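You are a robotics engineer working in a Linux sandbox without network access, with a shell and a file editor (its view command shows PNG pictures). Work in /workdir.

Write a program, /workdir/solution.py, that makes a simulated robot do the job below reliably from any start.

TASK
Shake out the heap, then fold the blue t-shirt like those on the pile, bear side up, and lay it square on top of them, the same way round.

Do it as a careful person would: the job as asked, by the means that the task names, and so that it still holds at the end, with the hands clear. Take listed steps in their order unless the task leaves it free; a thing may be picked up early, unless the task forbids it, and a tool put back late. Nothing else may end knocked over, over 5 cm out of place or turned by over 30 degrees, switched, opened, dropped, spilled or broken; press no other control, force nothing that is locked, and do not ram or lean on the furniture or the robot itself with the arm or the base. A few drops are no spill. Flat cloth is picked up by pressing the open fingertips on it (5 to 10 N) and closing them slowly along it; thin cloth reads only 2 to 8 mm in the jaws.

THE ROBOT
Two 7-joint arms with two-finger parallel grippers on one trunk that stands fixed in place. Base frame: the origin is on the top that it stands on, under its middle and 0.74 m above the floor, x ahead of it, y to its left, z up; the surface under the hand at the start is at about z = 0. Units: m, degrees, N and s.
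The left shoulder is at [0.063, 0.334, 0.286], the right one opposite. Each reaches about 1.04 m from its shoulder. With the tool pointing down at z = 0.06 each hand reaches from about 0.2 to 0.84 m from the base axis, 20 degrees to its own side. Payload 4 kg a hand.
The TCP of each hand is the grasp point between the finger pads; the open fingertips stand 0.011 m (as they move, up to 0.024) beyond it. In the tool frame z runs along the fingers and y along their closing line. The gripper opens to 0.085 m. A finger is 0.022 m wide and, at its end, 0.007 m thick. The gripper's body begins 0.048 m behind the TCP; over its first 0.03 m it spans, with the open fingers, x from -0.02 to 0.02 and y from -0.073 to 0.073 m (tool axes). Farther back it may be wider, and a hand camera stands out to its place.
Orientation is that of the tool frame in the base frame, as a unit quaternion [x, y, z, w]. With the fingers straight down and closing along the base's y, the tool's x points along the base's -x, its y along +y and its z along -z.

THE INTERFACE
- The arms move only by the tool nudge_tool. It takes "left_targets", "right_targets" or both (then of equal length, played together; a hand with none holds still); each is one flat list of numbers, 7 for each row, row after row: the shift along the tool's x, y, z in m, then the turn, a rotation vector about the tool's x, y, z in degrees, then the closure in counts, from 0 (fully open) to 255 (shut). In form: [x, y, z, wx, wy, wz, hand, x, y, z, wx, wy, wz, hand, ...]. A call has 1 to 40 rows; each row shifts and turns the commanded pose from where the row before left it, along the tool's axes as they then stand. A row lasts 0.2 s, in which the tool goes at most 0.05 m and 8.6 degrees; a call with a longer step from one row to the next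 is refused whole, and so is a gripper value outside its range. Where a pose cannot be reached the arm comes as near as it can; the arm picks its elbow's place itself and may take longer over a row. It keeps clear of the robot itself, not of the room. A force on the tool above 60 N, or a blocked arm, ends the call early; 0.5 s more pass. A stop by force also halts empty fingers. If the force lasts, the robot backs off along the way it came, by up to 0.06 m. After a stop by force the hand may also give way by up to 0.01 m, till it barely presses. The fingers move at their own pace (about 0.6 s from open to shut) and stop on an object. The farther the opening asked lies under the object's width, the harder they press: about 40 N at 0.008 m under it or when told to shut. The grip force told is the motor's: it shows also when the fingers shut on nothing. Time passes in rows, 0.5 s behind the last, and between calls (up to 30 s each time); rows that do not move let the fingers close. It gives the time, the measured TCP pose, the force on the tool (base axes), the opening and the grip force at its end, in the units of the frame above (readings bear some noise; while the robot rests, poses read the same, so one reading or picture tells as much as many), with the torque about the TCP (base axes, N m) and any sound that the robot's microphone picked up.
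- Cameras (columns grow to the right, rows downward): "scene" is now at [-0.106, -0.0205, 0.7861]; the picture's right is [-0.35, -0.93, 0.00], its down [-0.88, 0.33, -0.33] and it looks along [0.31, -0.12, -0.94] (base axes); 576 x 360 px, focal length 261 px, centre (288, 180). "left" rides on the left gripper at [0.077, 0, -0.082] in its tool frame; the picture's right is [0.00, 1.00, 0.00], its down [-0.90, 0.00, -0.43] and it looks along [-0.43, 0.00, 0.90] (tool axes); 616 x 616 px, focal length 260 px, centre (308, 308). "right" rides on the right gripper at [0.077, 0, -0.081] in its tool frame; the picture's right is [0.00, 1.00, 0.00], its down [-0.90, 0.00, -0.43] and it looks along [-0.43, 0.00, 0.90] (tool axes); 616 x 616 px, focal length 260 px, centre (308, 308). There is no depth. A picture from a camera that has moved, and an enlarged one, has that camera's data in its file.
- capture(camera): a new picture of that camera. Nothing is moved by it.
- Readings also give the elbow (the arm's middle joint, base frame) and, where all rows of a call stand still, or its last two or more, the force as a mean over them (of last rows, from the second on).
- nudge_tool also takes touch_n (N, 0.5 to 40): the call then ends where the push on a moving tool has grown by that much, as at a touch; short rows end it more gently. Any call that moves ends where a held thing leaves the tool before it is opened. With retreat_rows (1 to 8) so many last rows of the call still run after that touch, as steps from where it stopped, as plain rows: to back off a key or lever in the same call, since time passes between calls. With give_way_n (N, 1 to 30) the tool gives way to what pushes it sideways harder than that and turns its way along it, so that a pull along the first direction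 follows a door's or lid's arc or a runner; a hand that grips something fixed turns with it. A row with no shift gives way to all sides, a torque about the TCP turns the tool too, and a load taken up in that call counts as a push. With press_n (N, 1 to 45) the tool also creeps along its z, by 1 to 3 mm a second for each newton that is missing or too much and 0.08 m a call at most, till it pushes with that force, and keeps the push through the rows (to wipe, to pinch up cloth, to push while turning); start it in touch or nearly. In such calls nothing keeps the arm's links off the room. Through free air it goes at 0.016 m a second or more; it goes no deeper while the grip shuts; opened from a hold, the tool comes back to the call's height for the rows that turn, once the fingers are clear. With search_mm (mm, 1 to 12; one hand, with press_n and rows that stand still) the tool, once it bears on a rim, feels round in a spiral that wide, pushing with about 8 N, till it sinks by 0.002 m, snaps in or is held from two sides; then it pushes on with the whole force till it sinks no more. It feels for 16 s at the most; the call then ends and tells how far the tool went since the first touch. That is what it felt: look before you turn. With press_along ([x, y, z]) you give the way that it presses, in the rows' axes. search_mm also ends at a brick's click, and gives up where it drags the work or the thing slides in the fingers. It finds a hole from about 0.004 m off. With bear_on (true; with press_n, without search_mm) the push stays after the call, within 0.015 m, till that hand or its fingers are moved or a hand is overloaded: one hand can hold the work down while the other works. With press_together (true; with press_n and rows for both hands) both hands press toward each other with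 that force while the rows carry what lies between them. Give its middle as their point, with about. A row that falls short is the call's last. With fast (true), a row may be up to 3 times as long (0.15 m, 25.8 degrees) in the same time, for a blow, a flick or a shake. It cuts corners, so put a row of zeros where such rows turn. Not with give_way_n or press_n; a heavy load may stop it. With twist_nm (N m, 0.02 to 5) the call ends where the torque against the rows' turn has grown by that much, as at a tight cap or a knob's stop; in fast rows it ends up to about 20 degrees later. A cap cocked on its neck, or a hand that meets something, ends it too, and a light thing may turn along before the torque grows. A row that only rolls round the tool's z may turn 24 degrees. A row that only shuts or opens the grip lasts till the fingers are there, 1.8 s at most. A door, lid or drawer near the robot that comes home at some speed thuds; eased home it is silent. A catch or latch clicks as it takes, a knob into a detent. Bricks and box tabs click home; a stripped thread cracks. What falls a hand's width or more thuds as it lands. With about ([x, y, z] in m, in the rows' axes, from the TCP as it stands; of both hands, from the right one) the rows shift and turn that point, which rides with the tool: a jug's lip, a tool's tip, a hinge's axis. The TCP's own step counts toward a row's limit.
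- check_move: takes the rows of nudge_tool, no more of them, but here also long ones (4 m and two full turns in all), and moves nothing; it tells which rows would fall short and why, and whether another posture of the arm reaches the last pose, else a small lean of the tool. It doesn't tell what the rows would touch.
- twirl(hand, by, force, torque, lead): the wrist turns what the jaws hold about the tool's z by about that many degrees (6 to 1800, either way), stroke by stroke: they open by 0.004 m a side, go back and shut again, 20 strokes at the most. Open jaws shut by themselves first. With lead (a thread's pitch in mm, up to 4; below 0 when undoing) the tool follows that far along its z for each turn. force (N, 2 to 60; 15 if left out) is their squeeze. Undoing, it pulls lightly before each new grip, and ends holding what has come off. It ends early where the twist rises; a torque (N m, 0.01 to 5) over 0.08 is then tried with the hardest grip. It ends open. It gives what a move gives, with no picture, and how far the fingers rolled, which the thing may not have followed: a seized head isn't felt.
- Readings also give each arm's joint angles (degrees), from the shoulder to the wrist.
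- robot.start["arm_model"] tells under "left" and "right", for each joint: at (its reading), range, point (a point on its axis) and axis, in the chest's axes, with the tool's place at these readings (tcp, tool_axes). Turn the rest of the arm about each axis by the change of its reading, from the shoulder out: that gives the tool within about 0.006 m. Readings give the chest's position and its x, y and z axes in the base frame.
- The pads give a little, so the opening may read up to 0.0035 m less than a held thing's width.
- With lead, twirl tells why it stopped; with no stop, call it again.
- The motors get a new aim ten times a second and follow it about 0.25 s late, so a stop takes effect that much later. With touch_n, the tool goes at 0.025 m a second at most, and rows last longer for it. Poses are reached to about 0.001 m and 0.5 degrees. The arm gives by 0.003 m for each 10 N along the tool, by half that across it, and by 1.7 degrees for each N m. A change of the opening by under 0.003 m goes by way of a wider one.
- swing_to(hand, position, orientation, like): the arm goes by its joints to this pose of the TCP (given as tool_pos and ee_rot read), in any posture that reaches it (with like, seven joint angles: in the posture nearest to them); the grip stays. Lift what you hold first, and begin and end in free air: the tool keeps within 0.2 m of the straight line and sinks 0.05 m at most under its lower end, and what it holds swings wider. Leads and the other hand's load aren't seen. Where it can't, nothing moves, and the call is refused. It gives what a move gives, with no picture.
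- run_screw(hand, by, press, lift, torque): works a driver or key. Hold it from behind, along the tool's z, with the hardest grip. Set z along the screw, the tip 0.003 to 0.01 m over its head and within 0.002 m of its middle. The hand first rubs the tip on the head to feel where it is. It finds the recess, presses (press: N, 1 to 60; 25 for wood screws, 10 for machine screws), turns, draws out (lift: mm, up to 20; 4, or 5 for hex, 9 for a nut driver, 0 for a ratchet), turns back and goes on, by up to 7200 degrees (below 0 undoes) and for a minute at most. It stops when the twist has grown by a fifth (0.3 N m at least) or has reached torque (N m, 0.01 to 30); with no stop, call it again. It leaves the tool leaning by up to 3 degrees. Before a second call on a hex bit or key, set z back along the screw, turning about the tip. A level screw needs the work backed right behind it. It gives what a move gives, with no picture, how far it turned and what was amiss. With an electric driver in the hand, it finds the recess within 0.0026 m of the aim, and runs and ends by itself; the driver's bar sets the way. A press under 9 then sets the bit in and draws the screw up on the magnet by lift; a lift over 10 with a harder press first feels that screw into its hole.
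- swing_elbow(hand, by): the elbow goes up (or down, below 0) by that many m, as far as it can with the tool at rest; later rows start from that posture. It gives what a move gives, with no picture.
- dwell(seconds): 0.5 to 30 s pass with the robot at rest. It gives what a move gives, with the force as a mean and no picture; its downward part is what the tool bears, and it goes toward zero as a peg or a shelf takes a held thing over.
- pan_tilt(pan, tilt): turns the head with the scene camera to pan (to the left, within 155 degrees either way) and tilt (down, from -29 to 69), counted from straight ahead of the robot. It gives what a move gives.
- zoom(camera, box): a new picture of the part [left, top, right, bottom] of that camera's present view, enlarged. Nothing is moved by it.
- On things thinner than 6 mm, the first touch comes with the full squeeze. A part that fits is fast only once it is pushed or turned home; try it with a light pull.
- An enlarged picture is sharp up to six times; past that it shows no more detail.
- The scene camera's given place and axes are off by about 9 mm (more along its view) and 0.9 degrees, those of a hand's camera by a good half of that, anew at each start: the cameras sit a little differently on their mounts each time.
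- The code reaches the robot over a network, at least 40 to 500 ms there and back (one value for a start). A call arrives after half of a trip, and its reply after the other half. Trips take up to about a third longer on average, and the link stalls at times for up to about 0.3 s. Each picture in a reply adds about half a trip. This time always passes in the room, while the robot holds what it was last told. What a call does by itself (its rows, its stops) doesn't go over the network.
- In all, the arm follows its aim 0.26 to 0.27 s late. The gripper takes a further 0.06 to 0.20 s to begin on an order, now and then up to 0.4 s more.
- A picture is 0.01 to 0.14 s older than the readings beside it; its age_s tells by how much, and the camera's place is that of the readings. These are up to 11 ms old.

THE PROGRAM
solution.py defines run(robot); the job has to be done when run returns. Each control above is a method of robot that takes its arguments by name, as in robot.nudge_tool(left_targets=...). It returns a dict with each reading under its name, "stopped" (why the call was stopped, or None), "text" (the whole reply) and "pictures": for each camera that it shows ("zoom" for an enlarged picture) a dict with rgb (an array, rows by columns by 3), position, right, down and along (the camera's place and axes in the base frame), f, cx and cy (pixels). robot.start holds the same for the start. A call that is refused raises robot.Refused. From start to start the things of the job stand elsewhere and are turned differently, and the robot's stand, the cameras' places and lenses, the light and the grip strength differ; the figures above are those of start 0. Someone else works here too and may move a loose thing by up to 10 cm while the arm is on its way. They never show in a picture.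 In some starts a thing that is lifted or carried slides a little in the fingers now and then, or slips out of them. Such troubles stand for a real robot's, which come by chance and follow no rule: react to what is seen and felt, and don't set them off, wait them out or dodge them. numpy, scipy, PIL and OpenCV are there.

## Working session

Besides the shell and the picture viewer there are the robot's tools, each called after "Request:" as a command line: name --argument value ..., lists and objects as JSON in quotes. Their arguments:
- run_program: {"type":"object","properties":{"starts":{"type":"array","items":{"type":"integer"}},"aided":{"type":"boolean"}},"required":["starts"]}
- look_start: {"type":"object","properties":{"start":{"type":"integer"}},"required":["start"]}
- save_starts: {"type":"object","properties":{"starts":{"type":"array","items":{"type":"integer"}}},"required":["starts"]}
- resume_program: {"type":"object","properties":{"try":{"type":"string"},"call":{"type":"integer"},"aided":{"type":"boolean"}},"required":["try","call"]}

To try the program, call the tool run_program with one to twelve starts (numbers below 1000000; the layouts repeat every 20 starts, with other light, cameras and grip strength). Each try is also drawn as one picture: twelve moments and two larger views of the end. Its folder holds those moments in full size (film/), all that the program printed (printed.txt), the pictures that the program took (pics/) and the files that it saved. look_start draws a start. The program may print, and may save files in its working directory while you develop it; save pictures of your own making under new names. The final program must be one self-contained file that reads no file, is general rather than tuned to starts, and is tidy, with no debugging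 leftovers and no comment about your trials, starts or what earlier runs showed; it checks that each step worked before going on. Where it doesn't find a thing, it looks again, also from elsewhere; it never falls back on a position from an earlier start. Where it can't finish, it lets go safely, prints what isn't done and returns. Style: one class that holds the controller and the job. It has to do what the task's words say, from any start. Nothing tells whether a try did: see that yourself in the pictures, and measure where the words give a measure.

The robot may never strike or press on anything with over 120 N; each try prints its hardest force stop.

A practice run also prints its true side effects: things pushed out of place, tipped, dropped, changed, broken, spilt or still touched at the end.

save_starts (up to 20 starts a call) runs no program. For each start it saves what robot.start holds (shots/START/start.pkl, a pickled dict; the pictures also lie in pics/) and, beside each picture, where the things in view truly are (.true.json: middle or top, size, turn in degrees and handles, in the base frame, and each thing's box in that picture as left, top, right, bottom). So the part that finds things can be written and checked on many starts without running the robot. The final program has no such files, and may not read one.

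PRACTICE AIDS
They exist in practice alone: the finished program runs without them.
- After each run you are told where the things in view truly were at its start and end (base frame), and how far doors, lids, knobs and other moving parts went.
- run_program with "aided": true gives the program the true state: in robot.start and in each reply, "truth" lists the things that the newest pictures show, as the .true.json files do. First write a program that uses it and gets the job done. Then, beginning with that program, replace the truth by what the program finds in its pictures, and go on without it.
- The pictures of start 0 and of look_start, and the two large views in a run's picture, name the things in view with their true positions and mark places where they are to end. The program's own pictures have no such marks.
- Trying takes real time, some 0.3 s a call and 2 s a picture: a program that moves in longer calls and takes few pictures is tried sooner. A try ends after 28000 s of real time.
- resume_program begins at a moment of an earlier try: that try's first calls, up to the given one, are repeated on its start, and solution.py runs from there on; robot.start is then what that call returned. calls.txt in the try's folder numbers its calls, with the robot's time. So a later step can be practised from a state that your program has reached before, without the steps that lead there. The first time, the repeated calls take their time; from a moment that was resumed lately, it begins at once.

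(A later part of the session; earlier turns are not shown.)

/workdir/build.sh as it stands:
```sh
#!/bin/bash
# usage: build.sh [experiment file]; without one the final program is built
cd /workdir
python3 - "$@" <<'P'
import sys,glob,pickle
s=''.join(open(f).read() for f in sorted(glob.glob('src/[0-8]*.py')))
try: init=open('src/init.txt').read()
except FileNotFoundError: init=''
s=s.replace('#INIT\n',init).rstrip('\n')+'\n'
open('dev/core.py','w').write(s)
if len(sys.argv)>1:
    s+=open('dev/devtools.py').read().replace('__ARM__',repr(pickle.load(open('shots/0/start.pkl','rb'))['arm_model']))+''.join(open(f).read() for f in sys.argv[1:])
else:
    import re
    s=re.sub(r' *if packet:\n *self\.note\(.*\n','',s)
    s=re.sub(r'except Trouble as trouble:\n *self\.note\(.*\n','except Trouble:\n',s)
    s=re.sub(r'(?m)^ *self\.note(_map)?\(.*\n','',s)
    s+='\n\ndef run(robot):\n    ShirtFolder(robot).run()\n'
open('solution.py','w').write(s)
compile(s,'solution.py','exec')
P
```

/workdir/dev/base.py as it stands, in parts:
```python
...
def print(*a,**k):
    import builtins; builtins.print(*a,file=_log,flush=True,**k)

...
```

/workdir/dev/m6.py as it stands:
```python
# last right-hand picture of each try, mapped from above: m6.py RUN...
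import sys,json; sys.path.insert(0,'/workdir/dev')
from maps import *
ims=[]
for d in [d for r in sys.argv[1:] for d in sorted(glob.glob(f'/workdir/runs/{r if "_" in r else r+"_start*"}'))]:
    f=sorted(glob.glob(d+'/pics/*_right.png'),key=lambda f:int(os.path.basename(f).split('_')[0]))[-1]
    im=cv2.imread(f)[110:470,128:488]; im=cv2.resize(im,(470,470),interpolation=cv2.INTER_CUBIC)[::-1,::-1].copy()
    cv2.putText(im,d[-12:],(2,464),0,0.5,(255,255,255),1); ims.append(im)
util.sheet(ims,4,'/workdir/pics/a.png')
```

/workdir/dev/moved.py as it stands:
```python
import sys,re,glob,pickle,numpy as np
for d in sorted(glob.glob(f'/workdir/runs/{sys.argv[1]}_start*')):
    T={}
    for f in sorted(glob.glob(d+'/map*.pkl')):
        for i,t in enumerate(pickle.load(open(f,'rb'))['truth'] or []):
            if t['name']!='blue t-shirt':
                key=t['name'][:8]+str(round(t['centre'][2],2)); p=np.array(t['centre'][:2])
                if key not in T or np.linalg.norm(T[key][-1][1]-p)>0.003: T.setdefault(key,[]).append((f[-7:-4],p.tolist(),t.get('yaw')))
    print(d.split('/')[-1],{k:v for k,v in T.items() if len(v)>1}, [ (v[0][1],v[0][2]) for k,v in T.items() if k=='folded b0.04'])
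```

```bash
cd /workdir; grep -v swing_ runs/041_start269/log.txt | sed 's/ q \[[^]]*\]//g; s/the commanded[^|]*//' | cut -c1-300; python3 dev/m8.py 0.7 6 041_start269:0:140
```

```text
[1] capture real 0.5 t=244.4 capture<restore
   truth {'own_corners': [[0.467, 0.02, 0.027], [0.494, -0.23, 0.015], [0.346, 0.064, 0.032], [0.383, 0.133, 0.001]], 'neck': [0.482, 0.208, 0.002], 'lies_open': 0.4, 'top_z': 0.038}
[2] zoom real 0.6 t=244.4 close_up<look
   truth {'own_corners': [[0.467, 0.02, 0.027], [0.494, -0.23, 0.015], [0.346, 0.064, 0.032], [0.383, 0.133, 0.001]], 'neck': [0.482, 0.208, 0.002], 'lies_open': 0.4, 'top_z': 0.038}
   route 2 cpu 0.04
   route 4 cpu 0.21
[15] nudge_tool real 2.3 t=273.7 pinch<shake_out | l [0.4965, 0.1974, 0.0341] w 0.0388 F [0.1, 0.5, 0.2] m 0.040 e 1.0 | r [0.3398, 0.1753, 0.0331] w 0.0387 F [0.8, -0.4, -0.1] m 0.077 e 2.3
[16] nudge_tool real 20.1 t=278.0 pinch<shake_out | l [0.4966, 0.196, 0.0259] w 0.0036 F [-2.4, -0.5, 6.8] m 0.040 e 9.2 | r [0.3415, 0.177, 0.0283] w 0.0034 F [2.6, -0.1, 6.1] m 0.068 e 7.7
[17] nudge_tool real 10.5 t=280.1 shake_out | l [0.492, 0.2132, 0.1724] w 0.0036 F [-1.0, -0.6, 0.2] m 0.050 e 3.3 | r [0.3405, 0.1603, 0.1712] w 0.0034 F [1.0, 0.2, -1.0] m 0.055 e 2.7
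[18] nudge_tool real 50.6 t=289.7 shake_out STOP stopped in row 7 (left hand): the force on the tool changed by as much as was asked; | l [0.4631, 0.172, 0.3118] w 0.0036 F [-6.8, -6.0, -0.6] m 0.050 e 165.3 | r [0.3469, 0.0004, 0.3127] w 0.0034 F [5.4, 5.7, -0.2] m 0.066 e 216.1
[19] nudge_tool real 10.3 t=291.8 shake_out | l [0.3993, 0.1024, 0.4445] w 0.0036 F [0.4, -3.7, -0.1] m 0.052 e 6.1 | r [0.3928, -0.1188, 0.445] w 0.0029 F [1.0, 3.5, 0.2] m 0.051 e 2.7
[20] nudge_tool real 10.0 t=294.1 shake<shake_out | l [0.3989, 0.1006, 0.4457] w 0.0036 F [-0.4, -4.4, 0.4] m 0.051 e 5.2 | r [0.3925, -0.1217, 0.4468] w 0.0029 F [0.4, 4.3, -0.1] m 0.050 e 2.0
[21] dwell real 3.7 t=295.3 shake_out
[22] zoom real 1.1 t=295.3 close_up<look_hanging<shake_out
   truth {'own_corners': [[0.375, -0.126, 0.082], [0.45, 0.074, 0.054], [0.464, 0.014, 0.298], [0.408, -0.05, 0.411]], 'neck': [0.39, 0.063, 0.441], 'lies_open': 0.1, 'top_z': 0.462}
   NOTE hanging 0.1772866211106948 0.388 0.0
[23] nudge_tool real 35.2 t=303.1 shake_out | l [0.5541, 0.0873, 0.0524] w 0.0036 F [-0.2, -6.4, -0.9] m 0.025 e 4.4 | r [0.5468, -0.106, 0.0495] w 0.0029 F [-0.6, 6.1, -1.2] m 0.032 e 3.9
[24] nudge_tool real 12.1 t=306.1 let_go<shake_out | l [0.5533, 0.0848, 0.0527] w 0.0256 F [-0.4, 0.0, 0.8] m 0.026 e 4.3 | r [0.5465, -0.104, 0.0492] w 0.0248 F [0.1, -0.8, -0.3] m 0.032 e 5.3
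[25] nudge_tool real 6.1 t=307.6 rise<let_go<shake_out | l [0.555, 0.0916, 0.1525] w 0.0256 F [0.1, 0.3, 0.4] m 0.026 e 7.4 | r [0.5475, -0.1091, 0.1513] w 0.0248 F [-0.6, -0.6, 0.7] m 0.032 e 3.4
   route 3 cpu 0.03
   route 2 cpu 0.05
[32] zoom real 0.7 t=321.1 close_up<look
   truth {'own_corners': [[0.279, -0.141, 0.018], [0.281, 0.057, 0.001], [0.516, 0.025, 0.007], [0.574, -0.053, 0.011]], 'neck': [0.56, 0.037, 0.044], 'lies_open': 0.53, 'top_z': 0.076}Traceback (most recent call last):
  File "/workdir/dev/m8.py", line 23, in <module>
    util.sheet(ims,int(sys.argv[2]),'/workdir/pics/a.png')
    ~~~~~~~~~~^^^^^^^^^^^^^^^^^^^^^^^^^^^^^^^^^^^^^^^^^^^^
  File "/workdir/dev/util.py", line 30, in sheet
    h=max(i.shape[0] for i in ims); w=max(i.shape[1] for i in ims)
ValueError: max() iterable argument is empty
```

View /workdir/pics/a.png

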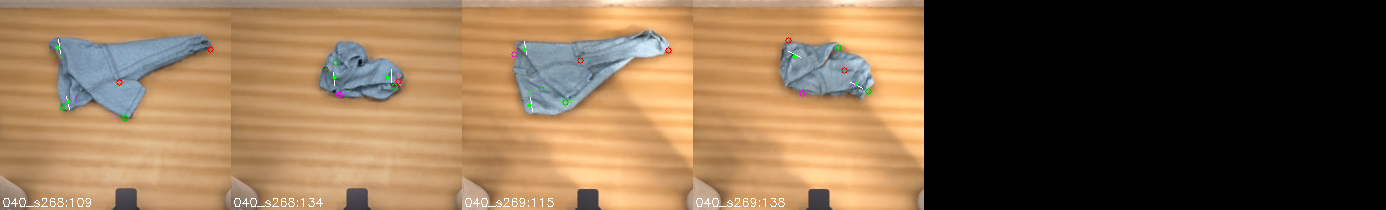

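```bash
cd /workdir && for r in 036 037 039 040; do python3 dev/moved.py $r | grep -v '{}' | cut -c1-260; done; ./build.sh && grep -n "note\|print\|open(\|truth\|start " solution.py; sed -n '150,185p' solution.py; sed -n '/handling cloth/,/def laying/p' solution.py | head -90; sed -n '/def recover/,/def heading/p;/def spread/,/def fold(/p;/def fold_up/,$p' solution.py; python3 - <<'E'
import ast,re
s=open('/workdir/solution.py').read(); t=ast.parse(s)
names=[n.name for n in ast.walk(t) if isinstance(n,(ast.FunctionDef,ast.ClassDef))]+[x.id for n in t.body if isinstance(n,ast.Assign) for g in n.targets for x in ast.walk(g) if isinstance(x,ast.Name)]
print('unused:',[n for n in names if len(re.findall(r'\b'+n+r'\b',s))<2])
for f in ast.walk(t):
    if isinstance(f,ast.FunctionDef):
        st={x.id for x in ast.walk(f) if isinstance(x,ast.Name) and isinstance(x.ctx,ast.Store)}|{a.arg for a in f.args.args}
        ld={x.id for x in ast.walk(f) if isinstance(x,ast.Name) and isinstance(x.ctx,ast.Load)}
        if st-ld-{'_'}: print(f.name,st-ld-{'_'})
E
```

```text
039_start253 {'folded b0.04': [('052', [0.074, -0.551], -76.0), ('281', [0.063, -0.553], -79.0)]} [([0.074, -0.551], -76.0)]
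108:    """Rotation vector, in the axes of start, that turns start into end."""
334:        start = self.joints(hand)
364:            target = start + self.random.random() * (end - start) + spread
422:        posture = start = self.joints(hand)
508:                start = postures[hand] + values[:, index, -1, :1] * swivels[hand]
579:        """Bring the empty hands to the start of one of the ways; tell its index and stations."""
1065:                places[hand] = at(start + share * (end - start), land + rise)
1382:            print(f"The shirt is not folded and stacked as asked: {trouble}.")

def resample(polygon, step):
    """Evenly spaced points round a closed polygon."""
    closed = np.vstack([polygon, polygon[:1]])
    length = np.r_[0, np.cumsum(np.linalg.norm(np.diff(closed, axis=0), axis=1))]
    marks = np.arange(0, length[-1], step)
    return np.stack([np.interp(marks, length, column) for column in closed.T], 1)


def outline_of(mask):
    """The rim of a mask as places 4 mm apart, counter-clockwise."""
    rims, _ = cv2.findContours(mask.astype(np.uint8), cv2.RETR_EXTERNAL, cv2.CHAIN_APPROX_NONE)
    rim = ORIGIN + CELL * max(rims, key=len)[:, 0, ::-1]
    if cv2.contourArea(rim.astype(np.float32), oriented=True) < 0:
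        rim = rim[::-1]
    return resample(ndimage.gaussian_filter1d(rim, 1.0, axis=0, mode="wrap"), 0.004)


def corners_of(outline):
    """The points that stick out of an outline: (tip, direction into the cloth, sharpness)."""
    ahead, behind = (np.roll(outline, shift, 0) - outline for shift in (-7, 7))
    bend = np.degrees(np.arctan2(behind[:, 1] * ahead[:, 0] - behind[:, 0] * ahead[:, 1],
                                 -(ahead * behind).sum(1)))
    peaks = (bend == ndimage.maximum_filter1d(bend, 13, mode="wrap")) & (bend > 35)
    return [(outline[k], unit(unit(ahead[k]) + unit(behind[k])), bend[k])
            for k in np.flatnonzero(peaks)]


class ShirtFolder:
    """The controller of both arms and the job that they do."""

    def __init__(self, robot):
        self.robot = robot
        self.state = dict(robot.start)
        self.arms = {hand: self.arm_model(hand) for hand in HANDS}
        self.goal = {hand: self.measured(hand) for hand in HANDS}
    # ------------------------------------------------------------------ handling cloth

    @staticmethod
    def above(station, height=0.1):
        return {hand: (place + height * UP, axes) for hand, (place, axes) in station.items()}

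    def descent(self, places, headings, z=0.0):
        """The two stations, high and low, by which hands come down on places."""
        low = self.station({hand: np.array([min(place[0], self.wall - 0.03), place[1], z + 0.012])
                            for hand, place in places.items()}, headings, True)
        return [self.above(low), dict(low, stiff=(30, 2, 30))]

    def pinch(self, ways, drift=None):
        """Pinch the cloth where one of the ways comes down; tell its index and further stations.

        A hand with a drift moves by it as the jaws close, so that one finger can stay put.
        """
        ways = [way + [self.above(way[-1])] for way in ways]
        index, (high, low, *further, _) = self.approach(ways)
        hands = [hand for hand in HANDS if hand in low]
        drift = {hand: at((drift or {}).get(hand, (0, 0)), 0) for hand in hands}
        for force, deeper in ((6, 0.0), (9, 0.6)):
            places = {hand: low[hand][0] + deeper * drift[hand] for hand in hands}
            self.move({hand: (*high[hand], AJAR) for hand in hands},
                      dict({hand: (places[hand], low[hand][1]) for hand in hands}, stiff=low["stiff"]))
            shut = {hand: (places[hand] + drift[hand], None, SHUT) for hand in hands}
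            self.move({"rows": 2}, dict(shut, rows=5, stiff=(30, 30, 30)), {}, press_n=force)
            hands = [hand for hand in hands if not self.holds(hand)]
            if not hands:
                return index, further
        raise Trouble(f"the {hands[0]} hand caught no cloth")

    def check_hold(self, *hands):
        for hand in hands:
            if not self.holds(hand):
                raise Trouble(f"the {hand} hand holds no cloth")

    def rise(self, *hands):
        """Lift hands off the cloth, as far as the arms have room."""
        low = {hand: self.goal[hand] for hand in hands if self.goal[hand][0][2] < 0.15}
        if low:
            roomy = (z for z in (0.1, 0.07, 0.05) if self.from_here([self.above(low, z)])[0] > -0.005)
            self.move(self.above(low, next(roomy, 0.035)))

    def let_go(self, *hands):
        """Open the jaws a little and rise from the cloth."""
        self.move({**{hand: (None, None, LOOSE) for hand in hands}, "rows": 2}, {})
        self.rise(*hands)

    def shake(self, hands, stroke, times):
        self.check_hold(*hands)
        targets = {}
        for hand in hands:
            step = np.asarray(stroke) @ self.goal[hand][1]
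            targets[hand + "_targets"] = [float(number) for sign in (1, 0, -1, 0) * times
                                          for number in (*sign * step, 0, 0, 0, SHUT)]
        if self.call("nudge_tool", fast=True, **targets)["stopped"]:
            self.goal.update({hand: self.measured(hand) for hand in hands})
        self.check_hold(*hands)

    def middle(self, z):
        """A point over the middle of the free part of the table."""
        return np.array([min(self.wall - 0.23, 0.42), self.lane, z])

    def draw_out(self, place, inward):
        """Lift the shirt at one place, shake it loose and trail it across the free table."""
        ways = []
        for hand, heading in itertools.product(HANDS, (inward, inward + 180)):
            carry = {hand: min((90, -90), key=lambda h: abs(wrap(h - heading)))}
            stops = [self.middle(z) + [0.02, SIDE[hand] * y, 0] for y, z in
                     ((0, 0.32), (-0.04, 0.48), (-0.2, 0.46), (0, 0.25), (0.2, 0.05), (0.25, 0.02))]
            ways.append(self.descent({hand: place}, {hand: heading})
                        + [self.station({hand: at(place, 0.16)}, {hand: heading})]
                        + [self.station({hand: stop}, carry) for stop in stops])
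        index, way = self.pinch(ways)
        hand = HANDS[index // 2]
        self.move(*way[:3])
        self.shake([hand], [0, 0, -0.1], 2)
        self.move(dict(way[3], pace=0.02), *way[4:])
        self.let_go(hand)
        return []

    def pair(self, middle, span, facing, cameras):
        """A station with the hands a span apart, the left one toward the bearing facing."""
        offset = at(course(facing), 0) * span / 2
        return self.station({LEFT: middle + offset, RIGHT: middle - offset},
                            {hand: facing + cameras[hand] for hand in HANDS})

    def laying(self, span, cameras, length):
    def recover(self):
        """After a mishap, put down what is still held and get the hands clear."""
        holding = [hand for hand in HANDS if self.holds(hand) and self.goal[hand][0][2] > 0.2]
        busy = [hand for hand in HANDS if self.grip[hand] == SHUT or self.goal[hand][0][2] < 0.1]
        if holding:
            headings = {hand: self.heading(hand) for hand in busy}
            out = self.span() / 2 - 0.01 if len(holding) == 2 else 0.2
            stops = [{hand: self.middle(z) + [0, out * SIDE[hand], 0] for hand in busy}
                     for z in (0.25, 0.03)]
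            with contextlib.suppress(Trouble):
                self.move(*(self.station(stop, headings) for stop in stops))
        if busy:
            with contextlib.suppress(Trouble):
                self.let_go(*busy)

    def persist(self, step, times):
        """Do a step, and begin it anew where it goes wrong."""
        for _ in range(times - 1):
            try:
                return step()
            except Trouble:
                self.recover()
        return step()

    def heading(self, hand):
    def spread(self):
        """Shake the shirt out till it lies flat and ready for folding."""
        left_at, by_corners, by_hem, misses = [], 0, 0, 0
        for shakes in range(24):
            shirt = self.persist(self.find_shirt, 3)
            body = self.body_of(shirt)
            if body and self.lies_ready(shirt, body, 0.004 * shakes):
                return
            tips = [(tip + (TAB + 0.015 * (misses % 4)) * inward, bearing(inward), sharpness)
                    for tip, inward, sharpness in corners_of(shirt["outline"])]
            steps = []
            if body and by_hem < 4:
                pair = self.hem_grips(shirt, body, 0.004 + 0.008 * (misses % 3))
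                steps += [(self.shake_out, pair, True)]
            if by_corners in (2, 4):
                pairs = self.corner_pairs(tips, left_at, True)
                steps += [(self.shake_out, pair, True) for pair in pairs[:2]]
            if by_corners < 6:
                pairs = self.corner_pairs(tips, left_at, False)
                steps += [(self.shake_out, pair, False) for pair in pairs[:2]]
            steps += [(self.draw_out, *grip) for grip in self.single_grips(shirt, tips)]
            try:
                left_at, misses = self.first_with_room(steps[misses // 3 % len(steps):]), 0
                by_corners = by_corners + (not body) if left_at else 0
                by_hem = by_hem + bool(body) if left_at else 0
            except Trouble:
                left_at, misses = [], misses + 1
                self.recover()
        raise Trouble("the shirt could not be shaken out flat")

    def fold(self, edges, crease, height, land):
    def fold_up(self):
        """Fold both sides in and then the top down, looking at the result of each fold."""
        for _ in range(8):
            shirt = self.look()
            packet = self.folded(shirt)
            if packet:
                return packet
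            count, body = self.sides_folded(shirt)
            try:
                if count < 2:
                    self.fold_side(shirt, body, HANDS[count], WIDTH - count * FLAP)
                else:
                    self.fold_top(shirt, body)
            except Trouble:
                self.recover()
        raise Trouble("the shirt could not be folded")

    def slide_path(self, fold):
        """The path on which the packet, drawn by the middle of its fold, ends square on the pile.

        The packet trails like a cart, so the path is laid out for its axle. The hand rises
        before the pile, so that the packet's corners clear the pile's edge.
        """
        axle = 0.15
        end, corner = axle - PILE_LENGTH / 2 + 0.006, spot(self.pile, 0.28, 0.012)
        stops = [spot(fold, axle, 0), spot(fold, axle - 0.1, 0),
                 np.array([max(corner[0] + 0.07, 0.32), max(corner[1] + 0.1, self.pile[0][1] + 0.05)]),
                 corner, spot(self.pile, end, 0.005)]
        track = interpolate.BSpline([0, 0, 0, 1, 2, 3, 3, 3], stops, 2)
        path = []
        for share in np.linspace(0, 3, 22)[1:]:
            ahead = unit(track(share, 1))
            place = track(share) + (axle - TAB) * ahead
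            z = np.interp(np.linalg.norm(place - spot(self.pile, end - axle + TAB, 0)),
                          [0, 0.06, 0.12, 0.26, 0.34], [0.072, 0.115, 0.155, 0.11, 0.025])
            path.append(({RIGHT: at(place, z)}, {RIGHT: bearing(-ahead) - bearing(fold[1])}))
        return path

    def stack(self):
        """Draw the folded shirt onto the pile."""
        self.find_pile()
        packet = self.folded(self.look())
        if packet is None or abs(bearing(packet["frame"][1]) - 30) > 70:
            raise Trouble("the folded shirt does not lie ready")
        frame = packet["middle"], packet["frame"][1]
        along, across = within(frame, packet["outline"])
        fold = spot(frame, along[np.abs(across) < 0.015].min() + 0.002, 0), frame[1]
        edge = {RIGHT: (fold[0], bearing(-fold[1]))}
        way = self.take_edges(edge, self.slide_path(fold), rounded=True)
        self.reached_pile = True
        self.move(*way, pace=0.025)
        self.check_hold(RIGHT)
        self.smooth_off({RIGHT: bearing(-self.pile[1])})

    def smooth_out(self):
        """Stroke the stacked shirt outward from its middle, where drawing it leaves a trough."""
        stops = [at(spot(self.pile, along, 0), PILE_TOP + z)
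                 for along in (-0.025, 0.02, 0.065) for z in (0.07, 0.028)]
        way = self.approach([[{RIGHT: (stop, aim(bearing(self.pile[1]) + turn, 20)),
                               "stiff": (10, 1, 10)} for stop in stops] for turn in (180, 0)])[1]
        for high, low in zip(way[::2], way[1::2]):
            self.move(dict(high, **{RIGHT: (*high[RIGHT], LOOSE)}), low)
            stroke = {RIGHT: (low[RIGHT][0] - 0.01 * UP, None, OPEN), "rows": 7}
            self.move({"rows": 8}, stroke, {"rows": 2},
                      press_n=2.5, press_along=(-UP @ self.goal[RIGHT][1]).tolist())
            self.move(high)
        self.let_go(RIGHT)

    def check_stack(self):
        """See that the shirt lies on the pile, bear up and the same way round; tell if neatly."""
        top = self.folded(self.look_down(self.pile[0], PILE_TOP + 0.02))
        if top is None:
            raise Trouble("the shirt does not lie folded on the pile")
        along, across = within(self.pile, GRID[top["bear"]])
        slant = np.degrees(np.arctan2(2 * np.cov(along, across)[0, 1], along.var() - across.var())) / 2
        overhang = area_of(top["mask"] & self.off_pile(0.03))
        in_place = -0.08 < along.mean() < 0 and abs(across.mean()) < 0.045
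        if not (in_place and abs(slant) < 18 and overhang < 0.001):
            raise Trouble("the shirt does not lie square on the pile")
        return abs(across.mean()) < 0.035 and abs(slant) < 10

    def insist(self, neat):
        """Have work that is passable but not neat done anew, though no more than twice."""
        if not neat and self.refolds < 2:
            self.refolds += 1
            raise Trouble("the folded shirt is not neat")

    def do_job(self):
        self.spread()
        packet = self.fold_up()
        self.insist(area_of(packet["mask"]) > 0.865 * packet["size"].prod())
        self.persist(self.stack, 2)
        with contextlib.suppress(Trouble):
            self.persist(self.smooth_out, 2)
        self.insist(self.persist(self.check_stack, 2))

    def run(self):
        try:
            self.persist(self.get_ready, 3)
            self.persist(self.do_job, 6)
        except Trouble as trouble:
            self.recover()
            print(f"The shirt is not folded and stacked as asked: {trouble}.")
        if self.wall:
            with contextlib.suppress(Trouble):
                self.park()


def run(robot):
    ShirtFolder(robot).run()
unused: ['__init__']
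```

```bash
cd /workdir && ./build.sh && wc -l solution.py && python3 -c "import ast;ast.parse(open('solution.py').read())" && cp solution.py /tmp/final_042.py && ls && ls runs 2>/dev/null | tail -5
```

```text
1389 solution.py
build.sh
dev
pics
runs
shots
solution.py
src
start0
040_start274
040_start275
040_start276
040_start283
041_start269
```

Request:
run_program --starts '[300,301,302,303,304,305,306,307,308,309,310,311]'

```text
start 300: the program ran to its end; ended at 5598 s after 2183 calls; force stops 1, the hardest at 60 N; side effects: none; picture: runs/042_start300/film.png
truly, at the start (base frame, m): blue t-shirt middle [0.109, -0.093, 0.032], its own corners (two of the hem, then the upper outer ends) [[0.105, -0.014, 0.001], [0.114, -0.086, 0.001], [0.011, -0.142, 0.001], [0.186, -0.038, 0.001]], the middle of its top edge [0.087, -0.177, 0.005], 20% lying open; folded blue t-shirt middle [0.07, -0.556, 0.04], turned -79.0 degrees; folded blue t-shirt middle [0.081, -0.544, 0.019], turned -82.0 degrees; stacking board middle [0.074, -0.55, 0.005], turned -81.0 degrees
truly, at the end (base frame, m): blue t-shirt middle [0.056, -0.553, 0.065], its own corners (two of the hem, then the upper outer ends) [[0.109, -0.519, 0.065], [0.157, -0.598, 0.071], [0.062, -0.591, 0.056], [0.013, -0.488, 0.063]], the middle of its top edge [0.154, -0.541, 0.066], 28% lying open; guest towel middle [0.347, 0.449, 0.023], its own corners [[0.472, 0.478, 0.001], [0.359, 0.49, 0.004], [0.201, 0.506, 0.003], [0.334, 0.406, 0.017]], 18% lying open; folded blue t-shirt middle [0.07, -0.556, 0.04], turned -79.0 degrees; folded blue t-shirt middle [0.081, -0.544, 0.019], turned -82.0 degrees; stacking board middle [0.074, -0.55, 0.005], turned -81.0 degrees

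start 301: the program ran to its end; ended at 1812 s after 690 calls; force stops 0; side effects: none; picture: runs/042_start301/film.png
truly, at the start (base frame, m): blue t-shirt middle [0.041, -0.137, 0.032], its own corners (two of the hem, then the upper outer ends) [[0.046, -0.216, 0.001], [0.036, -0.144, 0.001], [0.139, -0.088, 0.001], [-0.036, -0.192, 0.001]], the middle of its top edge [0.063, -0.053, 0.005], 21% lying open
truly, at the end (base frame, m): blue t-shirt middle [-0.013, -0.567, 0.065], its own corners (two of the hem, then the upper outer ends) [[0.084, -0.563, 0.072], [0.045, -0.69, 0.053], [-0.032, -0.541, 0.069], [0.011, -0.53, 0.071]], the middle of its top edge [0.079, -0.608, 0.058], 30% lying open; guest towel middle [0.297, 0.399, 0.023], its own corners [[0.422, 0.428, 0.001], [0.309, 0.441, 0.004], [0.151, 0.456, 0.003], [0.284, 0.357, 0.017]], 18% lying open; folded blue t-shirt middle [-0.011, -0.568, 0.04], turned -112.0 degrees; folded blue t-shirt middle [-0.002, -0.564, 0.019], turned -114.0 degrees; stacking board middle [-0.004, -0.566, 0.005], turned -113.0 degrees

start 302: the program ran to its end; ended at 550 s after 222 calls; force stops 0; side effects: none; picture: runs/042_start302/film.png
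truly, at the start (base frame, m): blue t-shirt middle [0.191, -0.187, 0.032], its own corners (two of the hem, then the upper outer ends) [[0.195, -0.266, 0.001], [0.186, -0.194, 0.001], [0.289, -0.138, 0.001], [0.114, -0.242, 0.001]], the middle of its top edge [0.213, -0.103, 0.005], 21% lying open; folded blue t-shirt middle [0.253, -0.599, 0.04], turned -69.0 degrees; folded blue t-shirt middle [0.261, -0.591, 0.019], turned -72.0 degrees; stacking board middle [0.256, -0.593, 0.005], turned -71.0 degrees; guest towel middle [0.447, 0.349, 0.023], its own corners [[0.572, 0.378, 0.001], [0.459, 0.39, 0.004], [0.301, 0.406, 0.003], [0.434, 0.306, 0.017]], 18% lying open
truly, at the end (base frame, m): blue t-shirt middle [0.256, -0.597, 0.064], its own corners (two of the hem, then the upper outer ends) [[0.336, -0.533, 0.06], [0.362, -0.614, 0.063], [0.269, -0.611, 0.057], [0.206, -0.521, 0.051]], the middle of its top edge [0.356, -0.566, 0.069], 29% lying open; guest towel middle [0.447, 0.349, 0.023], its own corners [[0.572, 0.378, 0.001], [0.459, 0.39, 0.004], [0.301, 0.406, 0.003], [0.434, 0.306, 0.017]], 18% lying open; folded blue t-shirt middle [0.252, -0.599, 0.04], turned -69.0 degrees; folded blue t-shirt middle [0.261, -0.591, 0.019], turned -72.0 degrees; stacking board middle [0.256, -0.593, 0.005], turned -71.0 degrees

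start 303: the program did not end by itself; ended at 382 s after 168 calls; force stops 0; side effects: the physics blew up; tee is still touched; pressed on wally+ with the arm or base; pressed on low stand with the arm or base; pressed on table with the arm or base; pressed on craft mat with the arm or base; picture: runs/042_start303/film.png
truly, at the start (base frame, m): blue t-shirt middle [0.191, -0.187, 0.032], its own corners (two of the hem, then the upper outer ends) [[0.195, -0.266, 0.001], [0.186, -0.194, 0.001], [0.289, -0.138, 0.001], [0.114, -0.242, 0.001]], the middle of its top edge [0.213, -0.103, 0.005], 21% lying open; folded blue t-shirt middle [0.246, -0.612, 0.04], turned -119.0 degrees; folded blue t-shirt middle [0.255, -0.608, 0.019], turned -122.0 degrees; stacking board middle [0.253, -0.61, 0.005], turned -121.0 degrees

start 304: the program ran to its end; ended at 602 s after 275 calls; force stops 0; side effects: none; picture: runs/042_start304/film.png
truly, at the start (base frame, m): blue t-shirt middle [0.041, -0.137, 0.032], its own corners (two of the hem, then the upper outer ends) [[0.046, -0.216, 0.001], [0.036, -0.144, 0.001], [0.139, -0.088, 0.001], [-0.036, -0.192, 0.001]], the middle of its top edge [0.063, -0.053, 0.005], 21% lying open
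truly, at the end (base frame, m): blue t-shirt middle [0.02, -0.593, 0.064], its own corners (two of the hem, then the upper outer ends) [[0.101, -0.612, 0.054], [0.082, -0.7, 0.053], [-0.014, -0.608, 0.061], [0.034, -0.552, 0.067]], the middle of its top edge [0.127, -0.649, 0.054], 30% lying open; guest towel middle [0.297, 0.399, 0.023], its own corners [[0.422, 0.428, 0.001], [0.309, 0.441, 0.004], [0.151, 0.456, 0.003], [0.284, 0.357, 0.017]], 18% lying open; folded blue t-shirt middle [0.025, -0.586, 0.04], turned -109.0 degrees; folded blue t-shirt middle [0.035, -0.584, 0.019], turned -112.0 degrees; stacking board middle [0.032, -0.584, 0.005], turned -111.0 degrees

start 305: the program ran to its end; ended at 602 s after 280 calls; force stops 0; side effects: none; picture: runs/042_start305/film.png
truly, at the start (base frame, m): blue t-shirt middle [0.041, -0.137, 0.032], its own corners (two of the hem, then the upper outer ends) [[0.046, -0.216, 0.001], [0.036, -0.144, 0.001], [0.139, -0.088, 0.001], [-0.036, -0.192, 0.001]], the middle of its top edge [0.063, -0.053, 0.005], 21% lying open
truly, at the end (base frame, m): blue t-shirt middle [-0.003, -0.637, 0.065], its own corners (two of the hem, then the upper outer ends) [[0.07, -0.577, 0.057], [0.083, -0.672, 0.054], [-0.006, -0.632, 0.074], [-0.01, -0.602, 0.07]], the middle of its top edge [0.119, -0.63, 0.058], 29% lying open; guest towel middle [0.297, 0.399, 0.023], its own corners [[0.422, 0.428, 0.001], [0.309, 0.441, 0.004], [0.151, 0.456, 0.003], [0.284, 0.357, 0.017]], 18% lying open; folded blue t-shirt middle [0.001, -0.635, 0.04], turned -81.0 degrees; folded blue t-shirt middle [0.013, -0.624, 0.019], turned -83.0 degrees; stacking board middle [0.006, -0.63, 0.005], turned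 -82.0 degrees

start 306: the program ran to its end; ended at 466 s after 211 calls; force stops 0; side effects: none; picture: runs/042_start306/film.png
truly, at the start (base frame, m): blue t-shirt middle [0.191, -0.187, 0.032], its own corners (two of the hem, then the upper outer ends) [[0.195, -0.266, 0.001], [0.186, -0.194, 0.001], [0.289, -0.138, 0.001], [0.114, -0.242, 0.001]], the middle of its top edge [0.213, -0.103, 0.005], 21% lying open; folded blue t-shirt middle [0.194, -0.617, 0.04], turned -63.0 degrees; folded blue t-shirt middle [0.201, -0.613, 0.019], turned -66.0 degrees; stacking board middle [0.196, -0.611, 0.005], turned -64.0 degrees
truly, at the end (base frame, m): blue t-shirt middle [0.188, -0.614, 0.066], its own corners (two of the hem, then the upper outer ends) [[0.241, -0.533, 0.056], [0.282, -0.618, 0.064], [0.204, -0.661, 0.062], [0.149, -0.588, 0.057]], the middle of its top edge [0.295, -0.562, 0.051], 29% lying open; guest towel middle [0.447, 0.349, 0.023], its own corners [[0.572, 0.378, 0.001], [0.459, 0.39, 0.004], [0.301, 0.406, 0.003], [0.434, 0.306, 0.017]], 18% lying open; folded blue t-shirt middle [0.194, -0.617, 0.04], turned -63.0 degrees; folded blue t-shirt middle [0.201, -0.613, 0.019], turned -66.0 degrees; stacking board middle [0.196, -0.611, 0.005], turned -64.0 degrees

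start 307: the program ran to its end; ended at 763 s after 299 calls; force stops 0; side effects: none; picture: runs/042_start307/film.png
truly, at the start (base frame, m): blue t-shirt middle [0.041, -0.137, 0.032], its own corners (two of the hem, then the upper outer ends) [[0.045, -0.216, 0.001], [0.036, -0.144, 0.001], [0.139, -0.088, 0.001], [-0.036, -0.192, 0.001]], the middle of its top edge [0.063, -0.053, 0.005], 21% lying open
truly, at the end (base frame, m): blue t-shirt middle [-0.017, -0.571, 0.064], its own corners (two of the hem, then the upper outer ends) [[0.057, -0.524, 0.06], [0.082, -0.589, 0.054], [-0.022, -0.619, 0.067], [0.015, -0.574, 0.056]], the middle of its top edge [0.094, -0.563, 0.051], 28% lying open; guest towel middle [0.299, 0.394, 0.022], its own corners [[0.438, 0.396, 0.01], [0.329, 0.448, 0.002], [0.151, 0.456, 0.003], [0.284, 0.356, 0.017]], 18% lying open; folded blue t-shirt middle [-0.027, -0.576, 0.04], turned -75.0 degrees; folded blue t-shirt middle [-0.018, -0.563, 0.019], turned -78.0 degrees; stacking board middle [-0.024, -0.57, 0.005], turned -76.0 degrees

start 308: the program ran to its end; ended at 3009 s after 1263 calls; force stops 0; side effects: none; picture: runs/042_start308/film.png
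truly, at the start (base frame, m): blue t-shirt middle [0.109, -0.093, 0.032], its own corners (two of the hem, then the upper outer ends) [[0.105, -0.014, 0.001], [0.114, -0.086, 0.001], [0.011, -0.142, 0.001], [0.186, -0.038, 0.001]], the middle of its top edge [0.087, -0.177, 0.005], 20% lying open
truly, at the end (base frame, m): blue t-shirt middle [0.069, -0.585, 0.066], its own corners (two of the hem, then the upper outer ends) [[0.174, -0.599, 0.07], [0.155, -0.65, 0.063], [0.092, -0.659, 0.075], [0.055, -0.547, 0.056]], the middle of its top edge [0.171, -0.615, 0.072], 29% lying open; guest towel middle [0.347, 0.449, 0.023], its own corners [[0.472, 0.478, 0.001], [0.359, 0.491, 0.004], [0.201, 0.506, 0.003], [0.334, 0.407, 0.017]], 18% lying open; folded blue t-shirt middle [0.077, -0.575, 0.04], turned -99.0 degrees; folded blue t-shirt middle [0.087, -0.578, 0.019], turned -101.0 degrees; stacking board middle [0.083, -0.571, 0.005], turned -100.0 degrees

start 309: the program ran to its end; ended at 631 s after 271 calls; force stops 0; side effects: none; picture: runs/042_start309/film.png
truly, at the start (base frame, m): blue t-shirt middle [0.109, -0.093, 0.032], its own corners (two of the hem, then the upper outer ends) [[0.105, -0.014, 0.001], [0.114, -0.086, 0.001], [0.011, -0.142, 0.001], [0.186, -0.038, 0.001]], the middle of its top edge [0.087, -0.177, 0.005], 20% lying open; folded blue t-shirt middle [0.072, -0.561, 0.04], turned -73.0 degrees; folded blue t-shirt middle [0.081, -0.55, 0.019], turned -75.0 degrees; stacking board middle [0.076, -0.555, 0.005], turned -74.0 degrees
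truly, at the end (base frame, m): blue t-shirt middle [0.06, -0.561, 0.065], its own corners (two of the hem, then the upper outer ends) [[0.157, -0.477, 0.062], [0.194, -0.598, 0.073], [0.024, -0.605, 0.091], [0.012, -0.501, 0.06]], the middle of its top edge [0.14, -0.526, 0.061], 30% lying open; guest towel middle [0.347, 0.449, 0.023], its own corners [[0.472, 0.478, 0.001], [0.359, 0.49, 0.004], [0.201, 0.506, 0.003], [0.334, 0.406, 0.017]], 18% lying open; folded blue t-shirt middle [0.072, -0.561, 0.04], turned -73.0 degrees; folded blue t-shirt middle [0.081, -0.55, 0.019], turned -75.0 degrees; stacking board middle [0.076, -0.555, 0.005], turned -74.0 degrees

start 310: the program ran to its end; ended at 1197 s after 470 calls; force stops 0; side effects: none; picture: runs/042_start310/film.png
truly, at the start (base frame, m): blue t-shirt middle [0.109, -0.093, 0.032], its own corners (two of the hem, then the upper outer ends) [[0.105, -0.014, 0.001], [0.114, -0.086, 0.001], [0.011, -0.142, 0.001], [0.186, -0.038, 0.001]], the middle of its top edge [0.087, -0.177, 0.005], 20% lying open; folded blue t-shirt middle [0.082, -0.535, 0.04], turned -90.0 degrees; folded blue t-shirt middle [0.092, -0.532, 0.019], turned -93.0 degrees; stacking board middle [0.087, -0.53, 0.005], turned -91.0 degrees
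truly, at the end (base frame, m): blue t-shirt middle [0.078, -0.535, 0.064], its own corners (two of the hem, then the upper outer ends) [[0.176, -0.507, 0.065], [0.176, -0.611, 0.064], [0.047, -0.565, 0.055], [0.064, -0.437, 0.048]], the middle of its top edge [0.18, -0.552, 0.06], 28% lying open; guest towel middle [0.347, 0.449, 0.023], its own corners [[0.472, 0.478, 0.001], [0.359, 0.49, 0.004], [0.201, 0.506, 0.003], [0.334, 0.406, 0.017]], 18% lying open; folded blue t-shirt middle [0.082, -0.535, 0.04], turned -90.0 degrees; folded blue t-shirt middle [0.092, -0.532, 0.019], turned -93.0 degrees; stacking board middle [0.087, -0.53, 0.005], turned -91.0 degrees

start 311: the program ran to its end; ended at 788 s after 306 calls; force stops 0; side effects: none; picture: runs/042_start311/film.png
truly, at the start (base frame, m): blue t-shirt middle [0.059, -0.143, 0.032], its own corners (two of the hem, then the upper outer ends) [[0.055, -0.064, 0.001], [0.064, -0.136, 0.001], [-0.039, -0.192, 0.001], [0.136, -0.088, 0.001]], the middle of its top edge [0.037, -0.227, 0.005], 20% lying open; folded blue t-shirt middle [0.067, -0.559, 0.04], turned -89.0 degrees
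truly, at the end (base frame, m): blue t-shirt middle [0.072, -0.553, 0.065], its own corners (two of the hem, then the upper outer ends) [[0.174, -0.525, 0.059], [0.186, -0.614, 0.061], [0.021, -0.627, 0.067], [0.081, -0.53, 0.065]], the middle of its top edge [0.176, -0.587, 0.071], 28% lying open; guest towel middle [0.297, 0.399, 0.023], its own corners [[0.422, 0.428, 0.001], [0.309, 0.441, 0.004], [0.151, 0.456, 0.003], [0.284, 0.357, 0.017]], 18% lying open; folded blue t-shirt middle [0.067, -0.559, 0.04], turned -89.0 degrees; folded blue t-shirt middle [0.077, -0.555, 0.019], turned -91.0 degrees; stacking board middle [0.073, -0.555, 0.005], turned -90.0 degrees
```

```bash
cd /workdir; for s in 300 301 302 303 304 305 306 307 308 309 310 311; do echo "== $s $(stat -c '%y' runs/042_start$s/calls.txt | cut -c12-19) first pic $(ls -tr runs/042_start$s/pics | head -1 | xargs -I{} stat -c '%y' runs/042_start$s/pics/{} | cut -c12-19) last pic $(ls -t runs/042_start$s/pics | head -1 | xargs -I{} stat -c '%y' runs/042_start$s/pics/{} | cut -c12-19) slips $(grep -c 'left the' runs/042_start$s/calls.txt)"; cat runs/042_start$s/printed.txt | head -20; done; tail -14 runs/042_start303/calls.txt | cut -c1-420; python3 dev/m6.py 042
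```

```text
== 300 00:00:00 first pic 00:00:00 last pic 00:00:00 slips 0
== 301 00:00:00 first pic 00:00:00 last pic 00:00:00 slips 0
== 302 00:00:00 first pic 00:00:00 last pic 00:00:00 slips 0
== 303 00:00:00 first pic 00:00:00 last pic 00:00:00 slips 0
== 304 00:00:00 first pic 00:00:00 last pic 00:00:00 slips 0
== 305 00:00:00 first pic 00:00:00 last pic 00:00:00 slips 0
== 306 00:00:00 first pic 00:00:00 last pic 00:00:00 slips 0
== 307 00:00:00 first pic 00:00:00 last pic 00:00:00 slips 0
== 308 00:00:00 first pic 00:00:00 last pic 00:00:00 slips 0
== 309 00:00:00 first pic 00:00:00 last pic 00:00:00 slips 0
== 310 00:00:00 first pic 00:00:00 last pic 00:00:00 slips 0
== 311 00:00:00 first pic 00:00:00 last pic 00:00:00 slips 0
155 348.3 s swing_to
156 350.5 s swing_to
157 352.9 s swing_to
158 355.1 s swing_to
159 355.2 s zoom
160 359.1 s swing_to
161 360.6 s swing_to
162 363.9 s swing_to
163 365.2 s swing_to
164 366.2 s swing_elbow
165 367.7 s nudge_tool
166 370.0 s nudge_tool
167 375.3 s nudge_tool
168 382.5 s nudge_tool
```

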